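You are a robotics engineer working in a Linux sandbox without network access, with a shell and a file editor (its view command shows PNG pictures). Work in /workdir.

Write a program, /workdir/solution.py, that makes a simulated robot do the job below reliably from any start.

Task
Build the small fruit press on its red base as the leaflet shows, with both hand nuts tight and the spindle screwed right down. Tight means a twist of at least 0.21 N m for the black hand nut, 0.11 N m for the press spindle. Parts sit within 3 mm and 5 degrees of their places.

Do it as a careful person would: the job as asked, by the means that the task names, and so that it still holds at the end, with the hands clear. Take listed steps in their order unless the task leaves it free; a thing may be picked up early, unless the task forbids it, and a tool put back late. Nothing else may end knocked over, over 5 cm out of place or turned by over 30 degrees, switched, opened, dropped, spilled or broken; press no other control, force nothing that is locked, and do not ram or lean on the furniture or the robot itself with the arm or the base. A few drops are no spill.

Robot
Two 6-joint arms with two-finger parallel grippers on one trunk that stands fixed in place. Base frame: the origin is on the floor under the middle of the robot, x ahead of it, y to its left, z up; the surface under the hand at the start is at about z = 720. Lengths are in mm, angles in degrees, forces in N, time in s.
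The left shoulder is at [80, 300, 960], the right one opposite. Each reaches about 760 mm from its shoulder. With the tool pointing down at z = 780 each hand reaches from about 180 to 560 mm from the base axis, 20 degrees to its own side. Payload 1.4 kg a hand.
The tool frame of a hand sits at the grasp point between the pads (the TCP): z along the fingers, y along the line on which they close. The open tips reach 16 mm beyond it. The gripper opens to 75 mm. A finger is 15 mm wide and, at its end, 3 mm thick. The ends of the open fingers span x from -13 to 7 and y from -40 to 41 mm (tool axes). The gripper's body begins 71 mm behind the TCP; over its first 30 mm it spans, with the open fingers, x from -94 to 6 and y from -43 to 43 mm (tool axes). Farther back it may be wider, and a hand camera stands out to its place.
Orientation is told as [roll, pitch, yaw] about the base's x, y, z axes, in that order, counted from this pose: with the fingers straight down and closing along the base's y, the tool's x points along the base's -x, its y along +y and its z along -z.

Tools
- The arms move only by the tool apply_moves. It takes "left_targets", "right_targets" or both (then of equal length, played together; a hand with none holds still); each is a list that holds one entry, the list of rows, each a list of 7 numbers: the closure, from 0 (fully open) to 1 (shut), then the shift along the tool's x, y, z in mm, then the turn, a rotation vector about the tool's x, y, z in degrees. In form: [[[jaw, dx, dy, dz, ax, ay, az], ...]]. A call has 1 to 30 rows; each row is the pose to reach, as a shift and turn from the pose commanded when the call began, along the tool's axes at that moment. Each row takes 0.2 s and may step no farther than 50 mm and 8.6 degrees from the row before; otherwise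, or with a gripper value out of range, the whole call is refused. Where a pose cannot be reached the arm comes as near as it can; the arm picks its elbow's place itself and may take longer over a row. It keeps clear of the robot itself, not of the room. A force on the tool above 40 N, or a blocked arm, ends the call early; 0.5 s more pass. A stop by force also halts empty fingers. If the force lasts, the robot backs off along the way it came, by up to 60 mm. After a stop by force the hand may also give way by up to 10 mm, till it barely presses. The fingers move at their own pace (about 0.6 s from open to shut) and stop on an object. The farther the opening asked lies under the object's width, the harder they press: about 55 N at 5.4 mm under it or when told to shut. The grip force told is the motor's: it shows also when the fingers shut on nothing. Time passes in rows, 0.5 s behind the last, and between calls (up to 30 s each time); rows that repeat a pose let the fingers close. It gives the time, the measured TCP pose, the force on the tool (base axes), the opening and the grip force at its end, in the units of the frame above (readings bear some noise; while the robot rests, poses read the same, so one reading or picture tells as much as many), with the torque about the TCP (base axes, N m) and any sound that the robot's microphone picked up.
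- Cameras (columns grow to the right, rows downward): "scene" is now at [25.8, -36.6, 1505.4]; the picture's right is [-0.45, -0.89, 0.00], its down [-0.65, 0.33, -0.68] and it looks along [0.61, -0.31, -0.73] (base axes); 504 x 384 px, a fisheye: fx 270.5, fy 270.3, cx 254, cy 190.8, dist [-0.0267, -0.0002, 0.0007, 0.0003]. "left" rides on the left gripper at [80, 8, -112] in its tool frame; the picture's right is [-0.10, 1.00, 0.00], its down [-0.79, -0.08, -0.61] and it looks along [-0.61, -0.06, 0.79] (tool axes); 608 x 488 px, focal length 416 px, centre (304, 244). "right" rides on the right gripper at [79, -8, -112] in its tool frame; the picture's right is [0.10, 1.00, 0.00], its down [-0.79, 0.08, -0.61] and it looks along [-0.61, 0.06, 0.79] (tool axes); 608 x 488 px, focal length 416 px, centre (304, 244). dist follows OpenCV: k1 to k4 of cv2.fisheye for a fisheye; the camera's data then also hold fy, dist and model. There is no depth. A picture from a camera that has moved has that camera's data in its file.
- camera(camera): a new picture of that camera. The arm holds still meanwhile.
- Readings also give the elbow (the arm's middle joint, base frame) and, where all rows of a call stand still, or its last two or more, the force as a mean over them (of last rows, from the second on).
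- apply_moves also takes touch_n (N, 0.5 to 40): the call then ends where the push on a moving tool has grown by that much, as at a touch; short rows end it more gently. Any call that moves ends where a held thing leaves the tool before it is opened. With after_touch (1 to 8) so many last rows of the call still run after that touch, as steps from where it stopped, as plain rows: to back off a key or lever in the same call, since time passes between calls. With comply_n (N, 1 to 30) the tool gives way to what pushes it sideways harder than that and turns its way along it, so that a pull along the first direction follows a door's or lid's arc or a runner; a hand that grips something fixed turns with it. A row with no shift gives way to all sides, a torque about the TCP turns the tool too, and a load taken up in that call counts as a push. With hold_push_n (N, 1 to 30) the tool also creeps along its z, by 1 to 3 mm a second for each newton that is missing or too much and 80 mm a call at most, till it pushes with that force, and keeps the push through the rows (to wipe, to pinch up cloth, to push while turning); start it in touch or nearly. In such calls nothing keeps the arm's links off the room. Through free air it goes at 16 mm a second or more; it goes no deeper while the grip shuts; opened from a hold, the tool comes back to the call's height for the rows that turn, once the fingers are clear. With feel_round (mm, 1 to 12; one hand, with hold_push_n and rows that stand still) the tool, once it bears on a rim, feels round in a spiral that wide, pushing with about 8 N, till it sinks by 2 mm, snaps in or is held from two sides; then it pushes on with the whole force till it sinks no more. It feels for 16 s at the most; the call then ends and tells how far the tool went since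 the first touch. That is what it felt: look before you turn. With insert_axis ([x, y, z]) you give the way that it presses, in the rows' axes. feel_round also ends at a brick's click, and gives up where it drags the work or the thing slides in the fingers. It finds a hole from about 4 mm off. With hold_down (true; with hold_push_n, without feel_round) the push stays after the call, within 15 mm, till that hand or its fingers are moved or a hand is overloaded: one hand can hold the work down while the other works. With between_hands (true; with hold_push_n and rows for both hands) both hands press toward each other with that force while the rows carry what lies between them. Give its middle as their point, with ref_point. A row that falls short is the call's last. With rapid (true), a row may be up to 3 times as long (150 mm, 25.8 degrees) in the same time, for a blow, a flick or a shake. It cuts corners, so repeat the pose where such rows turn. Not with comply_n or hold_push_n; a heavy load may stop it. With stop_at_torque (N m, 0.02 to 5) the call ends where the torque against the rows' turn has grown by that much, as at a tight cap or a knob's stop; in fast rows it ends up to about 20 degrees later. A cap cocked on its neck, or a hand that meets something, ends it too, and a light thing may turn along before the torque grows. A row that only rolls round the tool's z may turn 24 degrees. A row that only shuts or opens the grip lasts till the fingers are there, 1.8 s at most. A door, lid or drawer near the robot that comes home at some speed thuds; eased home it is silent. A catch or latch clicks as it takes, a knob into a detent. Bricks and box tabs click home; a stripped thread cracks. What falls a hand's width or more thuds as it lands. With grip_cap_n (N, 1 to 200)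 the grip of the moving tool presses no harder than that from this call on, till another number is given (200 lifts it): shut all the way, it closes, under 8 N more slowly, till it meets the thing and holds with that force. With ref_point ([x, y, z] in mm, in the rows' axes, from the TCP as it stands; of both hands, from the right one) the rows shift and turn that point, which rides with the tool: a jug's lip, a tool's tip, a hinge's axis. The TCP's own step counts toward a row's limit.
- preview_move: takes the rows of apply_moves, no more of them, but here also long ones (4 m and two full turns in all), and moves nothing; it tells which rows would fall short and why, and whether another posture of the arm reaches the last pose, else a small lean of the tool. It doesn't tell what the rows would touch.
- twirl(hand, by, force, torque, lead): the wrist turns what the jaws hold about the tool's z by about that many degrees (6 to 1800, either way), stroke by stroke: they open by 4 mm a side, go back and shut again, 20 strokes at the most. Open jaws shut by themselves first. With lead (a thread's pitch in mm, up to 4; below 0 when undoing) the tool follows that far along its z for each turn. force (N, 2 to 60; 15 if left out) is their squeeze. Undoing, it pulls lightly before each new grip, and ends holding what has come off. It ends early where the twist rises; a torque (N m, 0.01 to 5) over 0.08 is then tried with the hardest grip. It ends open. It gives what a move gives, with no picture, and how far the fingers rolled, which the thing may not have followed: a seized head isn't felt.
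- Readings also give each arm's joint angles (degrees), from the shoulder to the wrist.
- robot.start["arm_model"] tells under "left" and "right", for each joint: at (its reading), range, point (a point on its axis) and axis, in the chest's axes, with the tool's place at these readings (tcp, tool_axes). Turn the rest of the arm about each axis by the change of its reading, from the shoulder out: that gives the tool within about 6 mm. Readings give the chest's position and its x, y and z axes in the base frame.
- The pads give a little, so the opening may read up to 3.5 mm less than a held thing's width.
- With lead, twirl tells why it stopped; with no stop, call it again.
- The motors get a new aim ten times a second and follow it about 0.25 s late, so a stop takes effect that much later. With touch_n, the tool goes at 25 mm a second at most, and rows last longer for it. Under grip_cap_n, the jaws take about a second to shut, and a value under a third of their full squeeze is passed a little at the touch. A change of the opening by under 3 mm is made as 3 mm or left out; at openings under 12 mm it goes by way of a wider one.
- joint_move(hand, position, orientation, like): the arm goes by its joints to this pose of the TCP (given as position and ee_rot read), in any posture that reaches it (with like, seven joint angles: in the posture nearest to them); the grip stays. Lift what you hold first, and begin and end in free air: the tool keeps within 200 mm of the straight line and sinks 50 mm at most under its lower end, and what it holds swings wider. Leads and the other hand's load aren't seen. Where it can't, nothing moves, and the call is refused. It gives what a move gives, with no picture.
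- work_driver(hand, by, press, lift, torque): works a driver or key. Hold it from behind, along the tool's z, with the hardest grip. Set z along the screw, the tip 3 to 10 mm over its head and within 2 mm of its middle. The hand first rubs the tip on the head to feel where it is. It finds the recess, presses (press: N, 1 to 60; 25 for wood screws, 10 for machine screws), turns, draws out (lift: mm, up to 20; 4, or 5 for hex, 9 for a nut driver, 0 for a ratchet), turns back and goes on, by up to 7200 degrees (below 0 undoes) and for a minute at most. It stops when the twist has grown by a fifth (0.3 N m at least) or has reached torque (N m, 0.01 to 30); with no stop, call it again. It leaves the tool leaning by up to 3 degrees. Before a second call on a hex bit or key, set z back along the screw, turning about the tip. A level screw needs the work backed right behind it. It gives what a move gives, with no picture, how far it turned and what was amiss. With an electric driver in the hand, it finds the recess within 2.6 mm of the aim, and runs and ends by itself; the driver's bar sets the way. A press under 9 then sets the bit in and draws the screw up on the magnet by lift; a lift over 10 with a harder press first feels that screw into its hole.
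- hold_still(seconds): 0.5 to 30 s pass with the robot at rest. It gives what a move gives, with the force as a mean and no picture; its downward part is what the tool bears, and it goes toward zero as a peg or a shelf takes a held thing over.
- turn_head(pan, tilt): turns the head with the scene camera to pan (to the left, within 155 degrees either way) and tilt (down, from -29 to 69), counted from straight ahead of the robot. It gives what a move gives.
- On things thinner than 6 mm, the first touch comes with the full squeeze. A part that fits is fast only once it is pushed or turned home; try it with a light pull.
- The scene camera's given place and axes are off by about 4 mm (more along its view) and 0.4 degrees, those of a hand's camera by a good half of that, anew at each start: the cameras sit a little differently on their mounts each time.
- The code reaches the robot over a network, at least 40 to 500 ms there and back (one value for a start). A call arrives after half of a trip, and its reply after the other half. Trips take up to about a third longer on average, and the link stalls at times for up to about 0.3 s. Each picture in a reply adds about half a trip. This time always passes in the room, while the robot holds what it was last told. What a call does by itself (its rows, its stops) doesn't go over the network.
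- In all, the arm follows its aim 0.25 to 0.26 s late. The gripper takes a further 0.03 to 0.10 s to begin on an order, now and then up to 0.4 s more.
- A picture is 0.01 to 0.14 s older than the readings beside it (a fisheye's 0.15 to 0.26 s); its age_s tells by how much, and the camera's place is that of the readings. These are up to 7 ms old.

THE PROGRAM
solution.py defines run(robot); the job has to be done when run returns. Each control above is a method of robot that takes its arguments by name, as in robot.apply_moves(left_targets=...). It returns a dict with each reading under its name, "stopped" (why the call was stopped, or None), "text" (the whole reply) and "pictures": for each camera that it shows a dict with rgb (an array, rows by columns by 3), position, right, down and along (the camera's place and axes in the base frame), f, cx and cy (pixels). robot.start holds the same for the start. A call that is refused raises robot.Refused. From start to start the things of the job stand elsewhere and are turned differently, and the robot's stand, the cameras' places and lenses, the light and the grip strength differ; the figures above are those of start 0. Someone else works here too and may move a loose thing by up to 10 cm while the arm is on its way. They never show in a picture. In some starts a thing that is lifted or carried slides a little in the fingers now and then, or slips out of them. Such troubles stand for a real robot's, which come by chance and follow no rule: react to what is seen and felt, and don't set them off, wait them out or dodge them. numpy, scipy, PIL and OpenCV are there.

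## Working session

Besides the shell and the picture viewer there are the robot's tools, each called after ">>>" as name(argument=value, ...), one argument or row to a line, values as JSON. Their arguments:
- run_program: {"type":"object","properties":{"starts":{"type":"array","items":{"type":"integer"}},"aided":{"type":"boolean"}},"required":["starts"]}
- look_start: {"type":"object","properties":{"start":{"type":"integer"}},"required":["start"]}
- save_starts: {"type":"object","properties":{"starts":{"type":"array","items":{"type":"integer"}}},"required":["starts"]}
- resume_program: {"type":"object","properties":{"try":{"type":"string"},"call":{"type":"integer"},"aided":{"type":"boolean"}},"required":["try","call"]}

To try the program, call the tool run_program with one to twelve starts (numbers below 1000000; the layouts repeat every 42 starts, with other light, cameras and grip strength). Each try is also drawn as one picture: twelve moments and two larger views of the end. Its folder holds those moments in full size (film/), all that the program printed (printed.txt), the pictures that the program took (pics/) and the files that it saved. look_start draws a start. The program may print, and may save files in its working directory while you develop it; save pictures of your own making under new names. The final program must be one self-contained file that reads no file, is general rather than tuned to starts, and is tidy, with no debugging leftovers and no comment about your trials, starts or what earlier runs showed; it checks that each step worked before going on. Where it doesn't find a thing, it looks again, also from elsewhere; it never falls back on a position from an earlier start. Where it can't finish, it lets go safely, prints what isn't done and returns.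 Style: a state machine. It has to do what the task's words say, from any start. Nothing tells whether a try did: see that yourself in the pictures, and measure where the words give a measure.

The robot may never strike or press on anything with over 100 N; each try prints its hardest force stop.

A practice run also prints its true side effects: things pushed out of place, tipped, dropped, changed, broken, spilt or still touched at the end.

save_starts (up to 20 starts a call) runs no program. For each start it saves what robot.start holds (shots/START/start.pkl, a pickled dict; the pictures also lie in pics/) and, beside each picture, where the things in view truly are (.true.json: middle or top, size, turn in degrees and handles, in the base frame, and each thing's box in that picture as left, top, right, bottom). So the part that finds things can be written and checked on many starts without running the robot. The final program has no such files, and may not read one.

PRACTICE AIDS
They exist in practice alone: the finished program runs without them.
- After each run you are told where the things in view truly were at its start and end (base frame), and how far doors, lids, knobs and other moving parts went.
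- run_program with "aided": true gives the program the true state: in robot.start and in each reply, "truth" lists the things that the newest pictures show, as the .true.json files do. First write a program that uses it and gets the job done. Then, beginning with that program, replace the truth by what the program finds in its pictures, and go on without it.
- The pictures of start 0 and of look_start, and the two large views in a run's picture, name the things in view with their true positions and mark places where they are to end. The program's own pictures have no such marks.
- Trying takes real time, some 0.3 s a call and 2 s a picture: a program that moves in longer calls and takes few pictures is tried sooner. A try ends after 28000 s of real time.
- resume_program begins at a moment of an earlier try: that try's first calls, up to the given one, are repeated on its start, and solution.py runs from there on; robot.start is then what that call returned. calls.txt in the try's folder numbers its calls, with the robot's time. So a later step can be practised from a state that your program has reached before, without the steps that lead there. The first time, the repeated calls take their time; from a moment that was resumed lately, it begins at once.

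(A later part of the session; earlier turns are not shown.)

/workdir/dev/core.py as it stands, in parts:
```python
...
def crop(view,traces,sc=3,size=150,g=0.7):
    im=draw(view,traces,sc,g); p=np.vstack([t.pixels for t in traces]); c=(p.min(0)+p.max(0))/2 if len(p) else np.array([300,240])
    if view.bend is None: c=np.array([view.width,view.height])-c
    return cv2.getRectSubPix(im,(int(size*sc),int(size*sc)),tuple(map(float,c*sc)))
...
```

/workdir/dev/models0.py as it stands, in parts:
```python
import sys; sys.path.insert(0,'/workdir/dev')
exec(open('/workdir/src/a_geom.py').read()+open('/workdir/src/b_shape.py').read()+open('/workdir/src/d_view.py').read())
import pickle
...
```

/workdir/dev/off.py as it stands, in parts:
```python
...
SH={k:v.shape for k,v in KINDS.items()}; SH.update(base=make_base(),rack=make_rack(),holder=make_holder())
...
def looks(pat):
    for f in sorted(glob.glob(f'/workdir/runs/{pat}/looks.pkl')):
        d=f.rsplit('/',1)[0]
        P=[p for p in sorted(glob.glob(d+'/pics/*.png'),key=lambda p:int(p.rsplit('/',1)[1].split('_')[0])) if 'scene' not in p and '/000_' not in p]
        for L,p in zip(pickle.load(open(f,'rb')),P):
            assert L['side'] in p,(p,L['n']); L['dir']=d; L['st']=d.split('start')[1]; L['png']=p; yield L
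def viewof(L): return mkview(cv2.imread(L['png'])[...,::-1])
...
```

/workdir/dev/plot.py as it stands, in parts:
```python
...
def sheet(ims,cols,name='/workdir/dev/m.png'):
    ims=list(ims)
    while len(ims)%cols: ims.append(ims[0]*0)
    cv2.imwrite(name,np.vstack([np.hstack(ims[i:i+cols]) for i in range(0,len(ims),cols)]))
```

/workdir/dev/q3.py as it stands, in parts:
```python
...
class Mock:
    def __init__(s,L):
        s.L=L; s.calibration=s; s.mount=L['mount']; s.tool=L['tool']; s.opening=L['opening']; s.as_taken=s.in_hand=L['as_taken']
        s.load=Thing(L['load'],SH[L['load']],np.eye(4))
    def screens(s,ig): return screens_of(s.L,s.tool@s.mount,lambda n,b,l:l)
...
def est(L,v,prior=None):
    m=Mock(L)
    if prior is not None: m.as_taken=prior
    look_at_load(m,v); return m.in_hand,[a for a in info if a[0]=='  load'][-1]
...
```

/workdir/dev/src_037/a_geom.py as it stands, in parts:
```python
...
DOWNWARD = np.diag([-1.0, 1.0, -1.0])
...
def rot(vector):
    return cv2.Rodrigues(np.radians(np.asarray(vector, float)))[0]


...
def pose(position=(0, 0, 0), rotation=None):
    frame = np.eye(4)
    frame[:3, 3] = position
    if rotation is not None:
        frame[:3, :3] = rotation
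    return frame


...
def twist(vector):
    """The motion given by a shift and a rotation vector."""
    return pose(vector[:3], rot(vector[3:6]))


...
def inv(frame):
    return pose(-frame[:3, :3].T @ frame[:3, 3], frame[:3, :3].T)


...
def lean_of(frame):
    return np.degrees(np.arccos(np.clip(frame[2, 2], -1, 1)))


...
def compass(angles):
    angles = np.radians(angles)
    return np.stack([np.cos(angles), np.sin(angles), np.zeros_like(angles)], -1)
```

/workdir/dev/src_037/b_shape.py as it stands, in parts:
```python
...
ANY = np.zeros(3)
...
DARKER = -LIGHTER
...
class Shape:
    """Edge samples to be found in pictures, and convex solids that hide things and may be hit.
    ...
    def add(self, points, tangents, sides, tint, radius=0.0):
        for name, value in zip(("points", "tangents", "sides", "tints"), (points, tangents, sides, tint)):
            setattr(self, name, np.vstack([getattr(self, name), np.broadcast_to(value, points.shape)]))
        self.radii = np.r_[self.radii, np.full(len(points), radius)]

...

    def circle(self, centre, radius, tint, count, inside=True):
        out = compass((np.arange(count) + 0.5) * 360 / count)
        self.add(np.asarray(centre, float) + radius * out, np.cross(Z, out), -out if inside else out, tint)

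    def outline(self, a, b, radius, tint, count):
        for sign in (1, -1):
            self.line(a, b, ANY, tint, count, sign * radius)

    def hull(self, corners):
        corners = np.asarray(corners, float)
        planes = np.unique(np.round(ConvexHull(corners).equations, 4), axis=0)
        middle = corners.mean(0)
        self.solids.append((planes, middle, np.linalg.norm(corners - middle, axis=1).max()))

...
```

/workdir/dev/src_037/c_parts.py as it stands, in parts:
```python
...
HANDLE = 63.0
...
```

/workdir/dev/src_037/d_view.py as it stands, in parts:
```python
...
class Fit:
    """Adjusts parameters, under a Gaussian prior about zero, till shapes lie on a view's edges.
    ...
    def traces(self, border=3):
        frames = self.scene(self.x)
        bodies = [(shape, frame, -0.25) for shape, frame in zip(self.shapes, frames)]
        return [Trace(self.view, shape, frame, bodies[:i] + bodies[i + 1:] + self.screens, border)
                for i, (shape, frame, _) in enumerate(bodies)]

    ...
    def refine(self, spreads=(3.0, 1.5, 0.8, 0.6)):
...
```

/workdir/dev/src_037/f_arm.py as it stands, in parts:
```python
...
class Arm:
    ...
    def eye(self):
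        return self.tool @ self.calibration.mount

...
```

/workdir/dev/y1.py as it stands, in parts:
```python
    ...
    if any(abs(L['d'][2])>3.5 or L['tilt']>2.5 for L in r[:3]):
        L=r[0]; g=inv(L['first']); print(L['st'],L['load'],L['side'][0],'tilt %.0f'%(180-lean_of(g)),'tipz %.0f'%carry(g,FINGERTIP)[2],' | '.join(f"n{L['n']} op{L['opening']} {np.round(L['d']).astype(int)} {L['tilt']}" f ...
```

```bash
cd /workdir/dev && cat > q10.py <<'EOF'
from q3 import *
ims=[]; seen={}
for L in looks(sys.argv[1]):
    if L['load']!='spindle': continue
    key=(L['dir'],L['side'],round(L['opening']/10))
    if key not in seen: seen[key]=L['as_taken']
    L['as_taken']=seen[key]
    v=viewof(L); h,lg=est(L,v); m=Mock(L)
    fit=Fit(v,[SH['spindle']],lambda x:[inv(L['mount'])@h],[1],m.screens(0))
    print(L['dir'][-11:],L['f'],'tilt %.0f'%lean_of(inv(L['as_taken'])@pose((0,0,0),DOWNWARD)),lg[2],lg[3],lg[4])
    im=crop(v,fit.traces(),2,220,0.55); ims.append(im[:,110:330].copy()); cv2.putText(ims[-1],L['st']+' %d'%L['f'],(2,14),0,0.5,(0,255,255))
sheet(ims[-16:],8)
EOF
python3 q10.py '03[1247]*'
```

```text
031_start17 91 tilt 35 [ 0.37 -0.36  0.18  0.03 -2.48 -0.06] [52] [0.79]
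031_start17 92 tilt 35 [-0.74 -0.19 -1.92 -0.02  0.35 -0.05] [49] [0.74]
032_start19 92 tilt 40 [-1.25 -0.35 -0.69  0.19  2.47 -0.06] [50] [0.74]
032_start19 93 tilt 40 [-1.6  -0.28 -0.3   0.19  2.22 -0.1 ] [49] [0.72]
032_start19 94 tilt 40 [-12.31  -0.11 -10.47   0.05   6.54  -0.03] [50] [0.86]
032_start23 91 tilt 35 [-0.57  0.08 -0.32 -0.07  0.08  0.07] [46] [0.7]
032_start29 94 tilt 35 [ 1.56 -0.39  0.62 -0.12 -1.94 -0.06] [54] [0.79]
032_start30 90 tilt 35 [ 0.05  0.12 -1.15 -0.07 -5.58  0.07] [53] [0.85]
032_start30 91 tilt 35 [ 0.01  0.15 -1.36 -0.02 -5.14 -0.02] [50] [0.81]
032_start30 94 tilt 35 [ 0.49 -0.31  0.32 -0.33  0.72 -0.03] [49] [0.74]
032_start30 95 tilt 35 [2.17 0.08 2.55 0.14 0.82 0.07] [53] [0.79]
034_start31 93 tilt 40 [ 1.06 -0.06  0.43  0.21 -2.85 -0.07] [50] [0.74]
034_start31 94 tilt 40 [ 0.52 -0.03 -0.45  0.23 -2.17 -0.04] [52] [0.76]
034_start31 95 tilt 40 [-1.41 -0.39 -1.25 -0.3   1.76  0.02] [50] [0.77]
034_start31 96 tilt 40 [ 0.33  0.03 -0.75  0.16 -1.47 -0.03] [53] [0.78]
034_start31 99 tilt 40 [ 1.65  0.03 -1.05  0.12 -6.17 -0.  ] [47] [0.72]
034_start31 100 tilt 40 [-1.46 -0.2  -1.13 -0.36  2.16  0.04] [54] [0.81]
034_start31 101 tilt 40 [-12.42   0.02 -11.42  -0.16   7.02   0.1 ] [50] [0.86]
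034_start31 104 tilt 40 [-0.06 -0.29 -0.55 -0.16 -2.91 -0.08] [50] [0.76]
034_start31 105 tilt 40 [ 0.38  0.16 -1.41  0.28 -2.6   0.01] [53] [0.8]
034_start31 108 tilt 40 [ 0.1   0.15 -0.85  0.21 -3.14  0.01] [53] [0.8]
034_start31 109 tilt 40 [ 0.01  0.14 -1.12  0.19 -2.81  0.02] [53] [0.8]
034_start31 112 tilt 40 [-1.63 -0.34 -0.18 -0.07  0.53 -0.12] [50] [0.75]
034_start31 113 tilt 40 [-10.55   0.17 -11.35  -0.05   7.82   0.03] [48] [0.83]
034_start32 101 tilt 40 [-1.13 -0.31 -0.73  0.16  2.6   0.03] [52] [0.78]
034_start33 97 tilt 35 [ 1.04 -0.06 -1.26  0.02 -2.57 -0.05] [53] [0.79]
034_start33 98 tilt 35 [ 0.03  0.06  0.67  0.19 -0.03 -0.03] [52] [0.78]
034_start34 92 tilt 35 [ 0.32 -0.17 -0.28 -0.14 -1.92  0.  ] [52] [0.79]
034_start35 89 tilt 35 [ 4.98  0.03  4.45  0.05 -2.32 -0.14] [59] [0.82]
034_start35 90 tilt 35 [ 4.96  0.04  4.3   0.15 -2.47 -0.07] [55] [0.76]
034_start35 91 tilt 35 [ 4.42  0.01  4.36  0.07 -2.09 -0.03] [59] [0.82]
034_start35 92 tilt 35 [ 4.43 -0.    4.13  0.02 -1.81 -0.04] [60] [0.83]
034_start35 93 tilt 35 [ 4.4  -0.    4.2   0.01 -1.54 -0.11] [55] [0.76]
034_start36 92 tilt 40 [-0.42  0.85  0.18  0.31  1.75  0.03] [47] [0.72]
034_start36 93 tilt 40 [ 1.96  0.08  0.39 -0.33  0.66  0.1 ] [50] [0.71]
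037_start62 97 tilt 45 [0.99 0.02 0.69 0.07 3.68 0.01] [48] [0.72]
037_start64 103 tilt 45 [-7.29  0.08 -7.21  0.07  7.54 -0.05] [38] [0.79]
037_start64 104 tilt 45 [-0.52  0.11  2.8  -0.06  9.37  0.05] [50] [0.81]
037_start64 105 tilt 45 [-0.54  0.1   1.03  0.07  3.97 -0.06] [47] [0.75]
037_start64 109 tilt 60 [ 0.11  0.28 -0.13  0.07  0.13  0.06] [43] [0.55]
037_start64 110 tilt 60 [ 0.1   0.31 -0.14  0.03  0.02  0.05] [40] [0.51]
037_start64 113 tilt 30 [-0.54 -0.04 -2.2   0.33 -1.17 -0.02] [46] [0.72]
037_start66 101 tilt 40 [-0.64 -0.13 -1.4  -0.   -3.13 -0.12] [53] [0.8]
037_start69 101 tilt 45 [-0.71 -0.46 -0.1   0.13  2.13 -0.16] [53] [0.75]
037_start70 102 tilt 45 [-1.57 -0.11 -0.76 -0.    1.95  0.01] [42] [0.75]
037_start79 100 tilt 45 [-7.58  0.06 -6.44  0.05  5.07 -0.04] [49] [0.84]
037_start79 101 tilt 45 [-5.44  0.05 -3.56  0.01  6.43 -0.01] [48] [0.83]
037_start79 103 tilt 45 [-0.04  0.1   2.12 -0.02  9.38  0.01] [49] [0.78]
037_start80 112 tilt 45 [ 1.03 -0.09 -1.42  0.18 -3.14 -0.14] [54] [0.75]
```

View /workdir/dev/m.png

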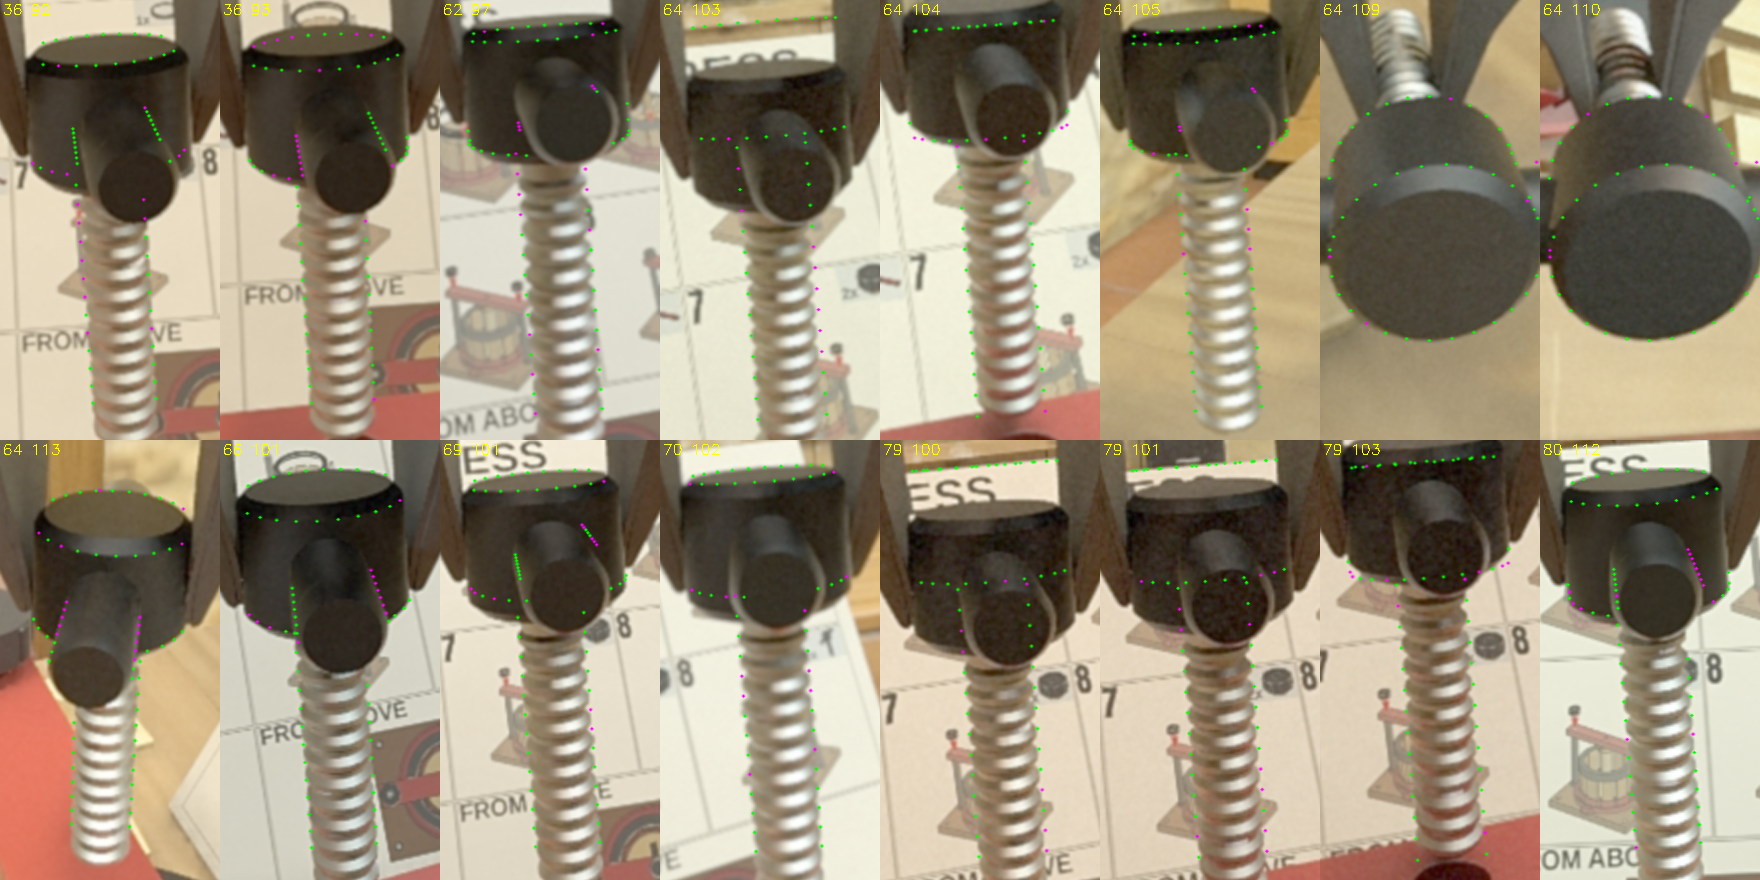

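```bash
cd /workdir && python3 - <<'EOF'
p='src/b_shape.py'; s=open(p).read()
s=s.replace("""    def circle(self, centre, radius, tint, count, inside=True):
        out = compass((np.arange(count) + 0.5) * 360 / count)
        self.add(np.asarray(centre, float) + radius * out, np.cross(Z, out), -out if inside else out, tint)
""","""    def circle(self, centre, radius, tint, count, inside=True, axes=np.eye(3)):
        out = compass((np.arange(count) + 0.5) * 360 / count) @ axes.T
        self.add(np.asarray(centre, float) + radius * out, np.cross(axes[:, 2], out), -out if inside else out, tint)
""")
open(p,'w').write(s)
EOF
grep -n HANDLE src/c_parts.py | head -2; cd dev && cat > q11.py <<'EOF'
from q3 import *
D=dict(top_r=12.4,top_z=72.,cham_z=70.4,hub_r=13.9,low=54.,hz=HANDLE,end_x=36.,end_r=5.2,rod=5.9,tip_z=0.,tip_r=4.8,shank=5.9)
def make(top_r,top_z,cham_z,hub_r,low,hz,end_x,end_r,rod,tip_z,tip_r,shank):
    shape=Shape()
    shape.circle((0,0,low),hub_r,ANY,24); shape.circle((0,0,cham_z),hub_r,ANY,16); shape.circle((0,0,top_z),top_r,ANY,16)
    shape.outline((0,0,low),(0,0,cham_z),hub_r,DARKER,6); shape.outline((0,0,3),(0,0,low),shank,ANY,12)
    shape.circle((0,0,tip_z),tip_r,ANY,12)
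    for sign in (1,-1):
        shape.outline((sign*14,0,hz),(sign*34.5,0,hz),rod,DARKER,8); shape.circle((sign*end_x,0,hz),end_r,DARKER,14,axes=rot(90*Y))
    ring=compass(np.arange(0,360,22.5))
    shape.hull(np.vstack([ring*r+z*Z for r,z in((hub_r,low),(hub_r,cham_z),(top_r,top_z))]))
    shape.hull(np.vstack([ring*r+z*Z for r,z in((tip_r,tip_z),(shank,3),(shank,low))]))
    shape.hull([(x*s,r*y,hz+r*z) for y,z,_ in compass(np.arange(0,360,30)) for x,r in((end_x-0.8,rod),(end_x,end_r)) for s in(1,-1)])
    return shape
V=[]; seen={}; prev=None
for L in looks('03[1247]*'):
    if L['load']=='spindle':
        key=(L['dir'],L['side'],round(L['opening']/10))
        if key in seen or L['st']=='35': continue
        seen[key]=1; V.append((viewof(L),inv(L['mount'])@L['as_taken'],Mock(L).screens(0),L))
    else:
        sp=[t for t in L['things'] if t[0]=='spindle' and t[3]]
        if sp: pass
import sys
def poses(shape,X0=None):
    F=[]
    for k,(v,f,sc,L) in enumerate(V):
        g=inv(L['mount'])
        starts=[X0[k]] if X0 else [(0,0,0,0,t,0) for t in(-3,0,3)]
        F.append(max((Fit(v,[shape],lambda x,f=f,g=g:[g@twist(x)@inv(g)@f],[1.5,.6,1.5,.5,2,.5],sc,s).refine((1.5,.8,.6) if X0 else (4,2,1,.6)) for s in starts),key=lambda f:f.found[0]-.5*f.expected[0]))
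    return F
if __name__=='__main__':
  F=poses(make(**D)); print(len(V))
  for it in range(2):
    for k in D:
        sc={}
        for d in (-1.2,-.6,-.3,0,.3,.6,1.2) if it==0 else (-.4,-.2,0,.2,.4):
            E=dict(D); E[k]+=d*(2 if k in('end_x','tip_z') else 1); G=poses(make(**E),[f.x for f in F]); sc[round(E[k],2)]=sum(f.found[0]-.5*f.expected[0] for f in G)
        D[k]=max(sc,key=sc.get); print(k,{a:int(b) for a,b in sc.items()},flush=True)
    F=poses(make(**D))
  print(D)
  for f in F: print(f.x,f.found,f.share)
  sheet([crop(f.view,f.traces(),2,240,0.55)[:,130:350] for f in F][-16:],8)
EOF
python3 q11.py
```

```text
10:HANDLE = 63.0
142:        shape.outline((sign * 14, 0, HANDLE), (sign * 34.5, 0, HANDLE), 5.9, DARKER, 8)
19
top_r {11.2: 231, 11.8: 213, 12.1: 217, 12.4: 226, 12.7: 207, 13.0: 216, 13.6: 229}
top_z {70.8: 183, 71.4: 206, 71.7: 233, 72.0: 231, 72.3: 240, 72.6: 224, 73.2: 238}
cham_z {69.2: 209, 69.8: 199, 70.1: 223, 70.4: 240, 70.7: 244, 71.0: 229, 71.6: 209}
hub_r {12.7: 191, 13.3: 209, 13.6: 225, 13.9: 244, 14.2: 248, 14.5: 222, 15.1: 197}
low {52.8: 224, 53.4: 222, 53.7: 238, 54.0: 248, 54.3: 259, 54.6: 246, 55.2: 233}
hz {61.8: 257, 62.4: 262, 62.7: 252, 63.0: 259, 63.3: 246, 63.6: 254, 64.2: 236}
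end_x {33.6: 245, 34.8: 245, 35.4: 245, 36.0: 262, 36.6: 242, 37.2: 238, 38.4: 210}
end_r {4.0: 207, 4.6: 217, 4.9: 218, 5.2: 262, 5.5: 226, 5.8: 251, 6.4: 223}
rod {4.7: 291, 5.3: 344, 5.6: 359, 5.9: 262, 6.2: 219, 6.5: 233, 7.1: 252}
tip_z {-2.4: 346, -1.2: 312, -0.6: 354, 0.0: 359, 0.6: 326, 1.2: 335, 2.4: 334}
tip_r {3.6: 329, 4.2: 324, 4.5: 330, 4.8: 359, 5.1: 357, 5.4: 365, 6.0: 328}
shank {4.7: 197, 5.3: 266, 5.6: 258, 5.9: 365, 6.2: 280, 6.5: 229, 7.1: 115}
top_r {10.8: 318, 11.0: 336, 11.2: 355, 11.4: 351, 11.6: 348}
top_z {71.9: 306, 72.1: 334, 72.3: 355, 72.5: 344, 72.7: 338}
cham_z {70.3: 300, 70.5: 325, 70.7: 355, 70.9: 355, 71.1: 337}
hub_r {13.8: 345, 14.0: 331, 14.2: 355, 14.4: 344, 14.6: 311}
low {53.9: 339, 54.1: 347, 54.3: 355, 54.5: 347, 54.7: 351}
hz {62.0: 368, 62.2: 361, 62.4: 355, 62.6: 323, 62.8: 293}
end_x {35.2: 363, 35.6: 365, 36.0: 368, 36.4: 365, 36.8: 362}
end_r {4.8: 331, 5.0: 378, 5.2: 368, 5.4: 305, 5.6: 281}
rod {5.2: 332, 5.4: 394, 5.6: 378, 5.8: 299, 6.0: 238}
tip_z {-0.8: 379, -0.4: 387, 0.0: 394, 0.4: 414, 0.8: 402}
tip_r {5.0: 406, 5.2: 411, 5.4: 414, 5.6: 403, 5.8: 397}
shank {5.5: 316, 5.7: 395, 5.9: 414, 6.1: 373, 6.3: 292}
{'top_r': 11.2, 'top_z': 72.3, 'cham_z': 70.7, 'hub_r': 14.2, 'low': 54.3, 'hz': 62.0, 'end_x': 36.0, 'end_r': 5.0, 'rod': 5.4, 'tip_z': 0.4, 'tip_r': 5.4, 'shank': 5.9}
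[ 0.04  0.12 -0.63  0.31  0.31 -0.17] [72] [0.77]
[-0.44 -0.06 -0.95  0.69 -0.86 -0.21] [76] [0.85]
[-0.74 -0.08 -1.04 -0.38  1.12 -0.15] [63] [0.7]
[ 0.66 -0.12 -0.06  0.07 -0.64 -0.02] [75] [0.82]
[-1.21  0.01  0.38 -0.49  2.46  0.18] [64] [0.7]
[ 0.19 -0.2  -0.33 -0.16 -0.98 -0.15] [80] [0.87]
[ 0.14 -0.01 -1.48  0.48 -0.54 -0.2 ] [75] [0.84]
[-0.54 -0.03 -0.88  0.1  -0.3   0.03] [76] [0.84]
[-0.35  0.13 -0.83  0.25 -0.26  0.04] [72] [0.8]
[ 0.98 -0.16 -0.9  -0.84 -1.11 -0.19] [72] [0.79]
[-0.57 -0.48  0.11 -0.75  2.22 -0.51] [60] [0.67]
[-0.53 -0.09  1.2  -0.05  0.28 -0.27] [50] [0.57]
[ 0.56  0.08 -0.53 -0.18 -0.96  0.72] [66] [0.67]
[-2.29  0.07 -1.3   0.43  0.97 -0.13] [61] [0.67]
[-0.71 -0.26  0.23 -0.34 -1.19 -0.27] [58] [0.66]
[-0.43 -0.34  0.24  0.11 -0.52 -0.6 ] [74] [0.86]
[-0.27  0.06 -1.58  0.41 -0.65  0.19] [69] [0.8]
[-0.79 -0.27 -1.95 -0.25 -0.19 -0.38] [59] [0.7]
[-0.26  0.35 -1.29  0.49 -0.49  0.2 ] [69] [0.79]
```

View /workdir/dev/m.png

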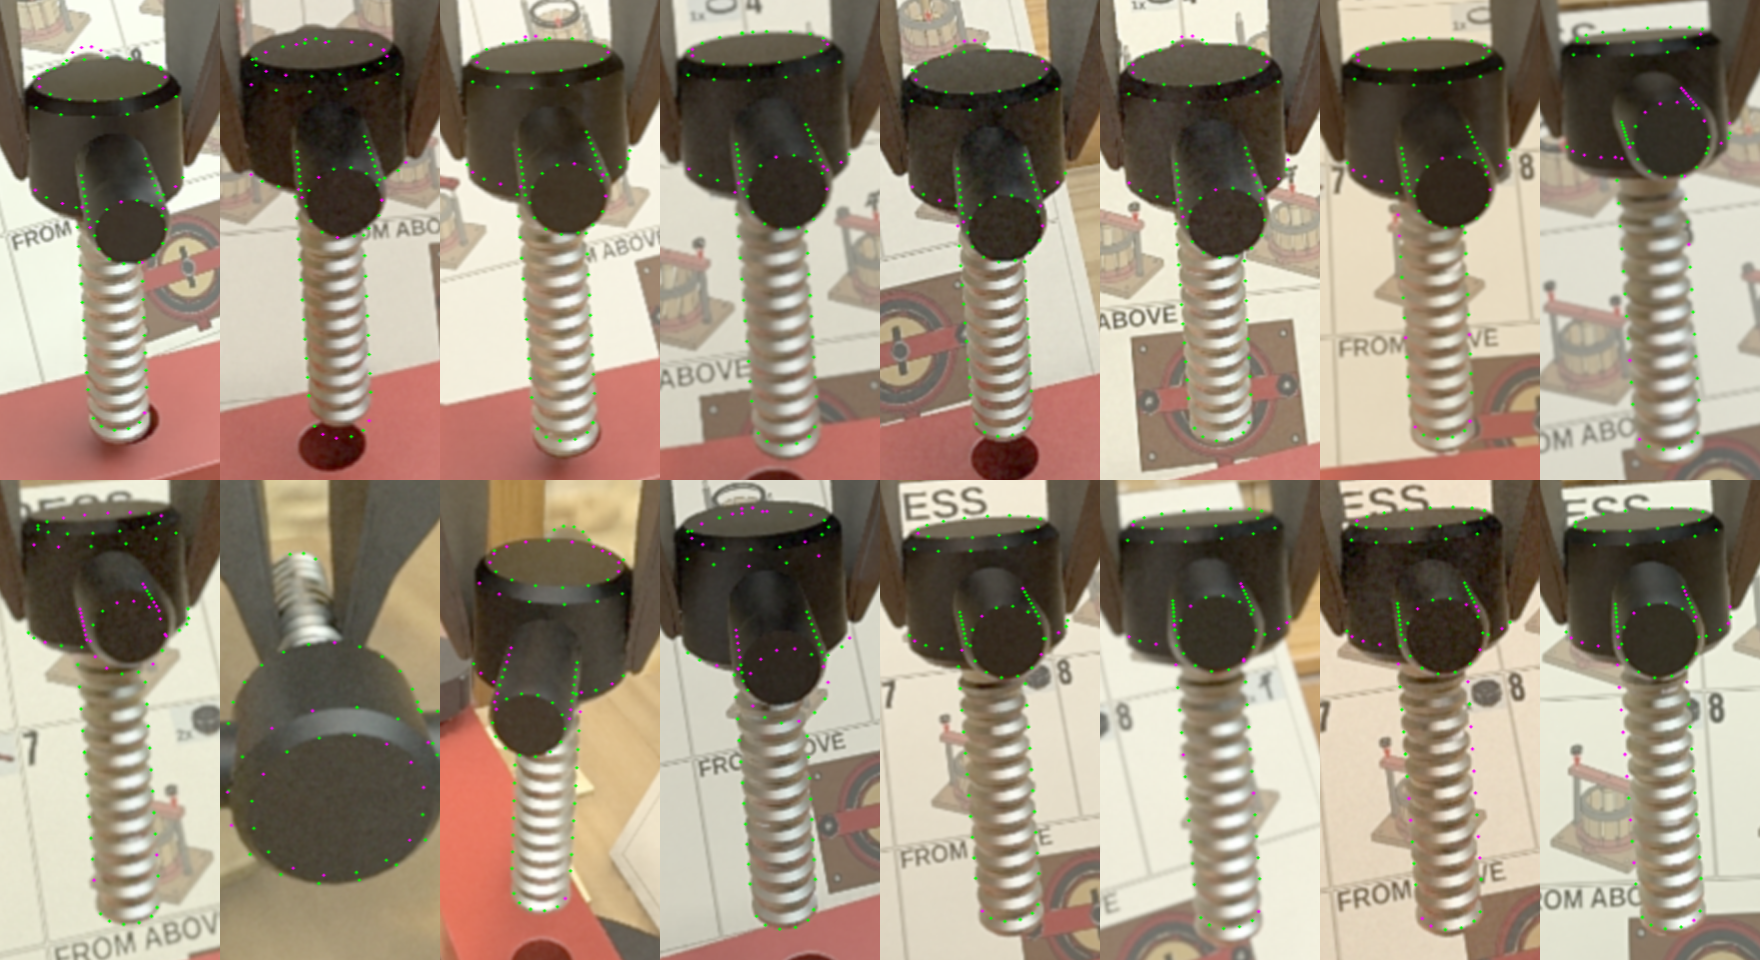

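```bash
cd /workdir; wc -l src/*.py; cat mk.sh; ls dev | head -100
```

```text
    83 src/a_geom.py
   112 src/b_shape.py
   191 src/c_parts.py
   199 src/d_view.py
   169 src/e_chain.py
   405 src/f_arm.py
   257 src/g_plan.py
   300 src/h_hand.py
   199 src/i_screw.py
   325 src/j_survey.py
   311 src/k_job.py
  2551 total
#!/bin/bash
# mk.sh extra-files... : builds solution.py from src/*.py and dev extras
cd /workdir; cat src/*.py "$@" > solution.py; python3 -m pyflakes solution.py 2>/dev/null | head; python3 -m py_compile solution.py
a1.txt
a2.txt
ba0.npy
ba0.py
bases.npy
ck.py
core.py
devlog.py
dims.py
e1.py
e10.py
e2.py
e3.py
e4.py
e5.py
e6.py
e7.py
e8.py
e9.py
ecommon.py
fing.py
fing2.py
fing3.py
frs.py
fs.py
j1.py
j2.py
j3.py
kin.py
lay.py
lib0.py
lib1.py
m.png
m2.png
mem.py
mm.py
models0.py
mont.py
off.py
parts_p.py
plot.py
q1.py
q10.py
q11.py
q2.py
q3.py
q4.py
q5.py
q6.py
q7.py
q8.py
q9.py
rect.py
setup.py
split.py
src_030
src_031
src_032
src_034
src_037
sum.py
sum.sh
t1.py
t2.pkl
t2.py
t3.pkl
t3.py
t4.py
t5.pkl
t5.py
t6.py
t7.py
t8.py
tb.sh
u1.py
u2.py
u3.py
u4.py
u5.py
u6.py
u7.py
u8.py
u9.py
v1.py
v2.py
v3.py
w1.py
w2.py
w3.pkl
w3.py
w4.py
x1.py
x2.py
x3.py
x4.py
x5.py
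x6.py
x7.py
x7a.pkl
x7b.pkl
```

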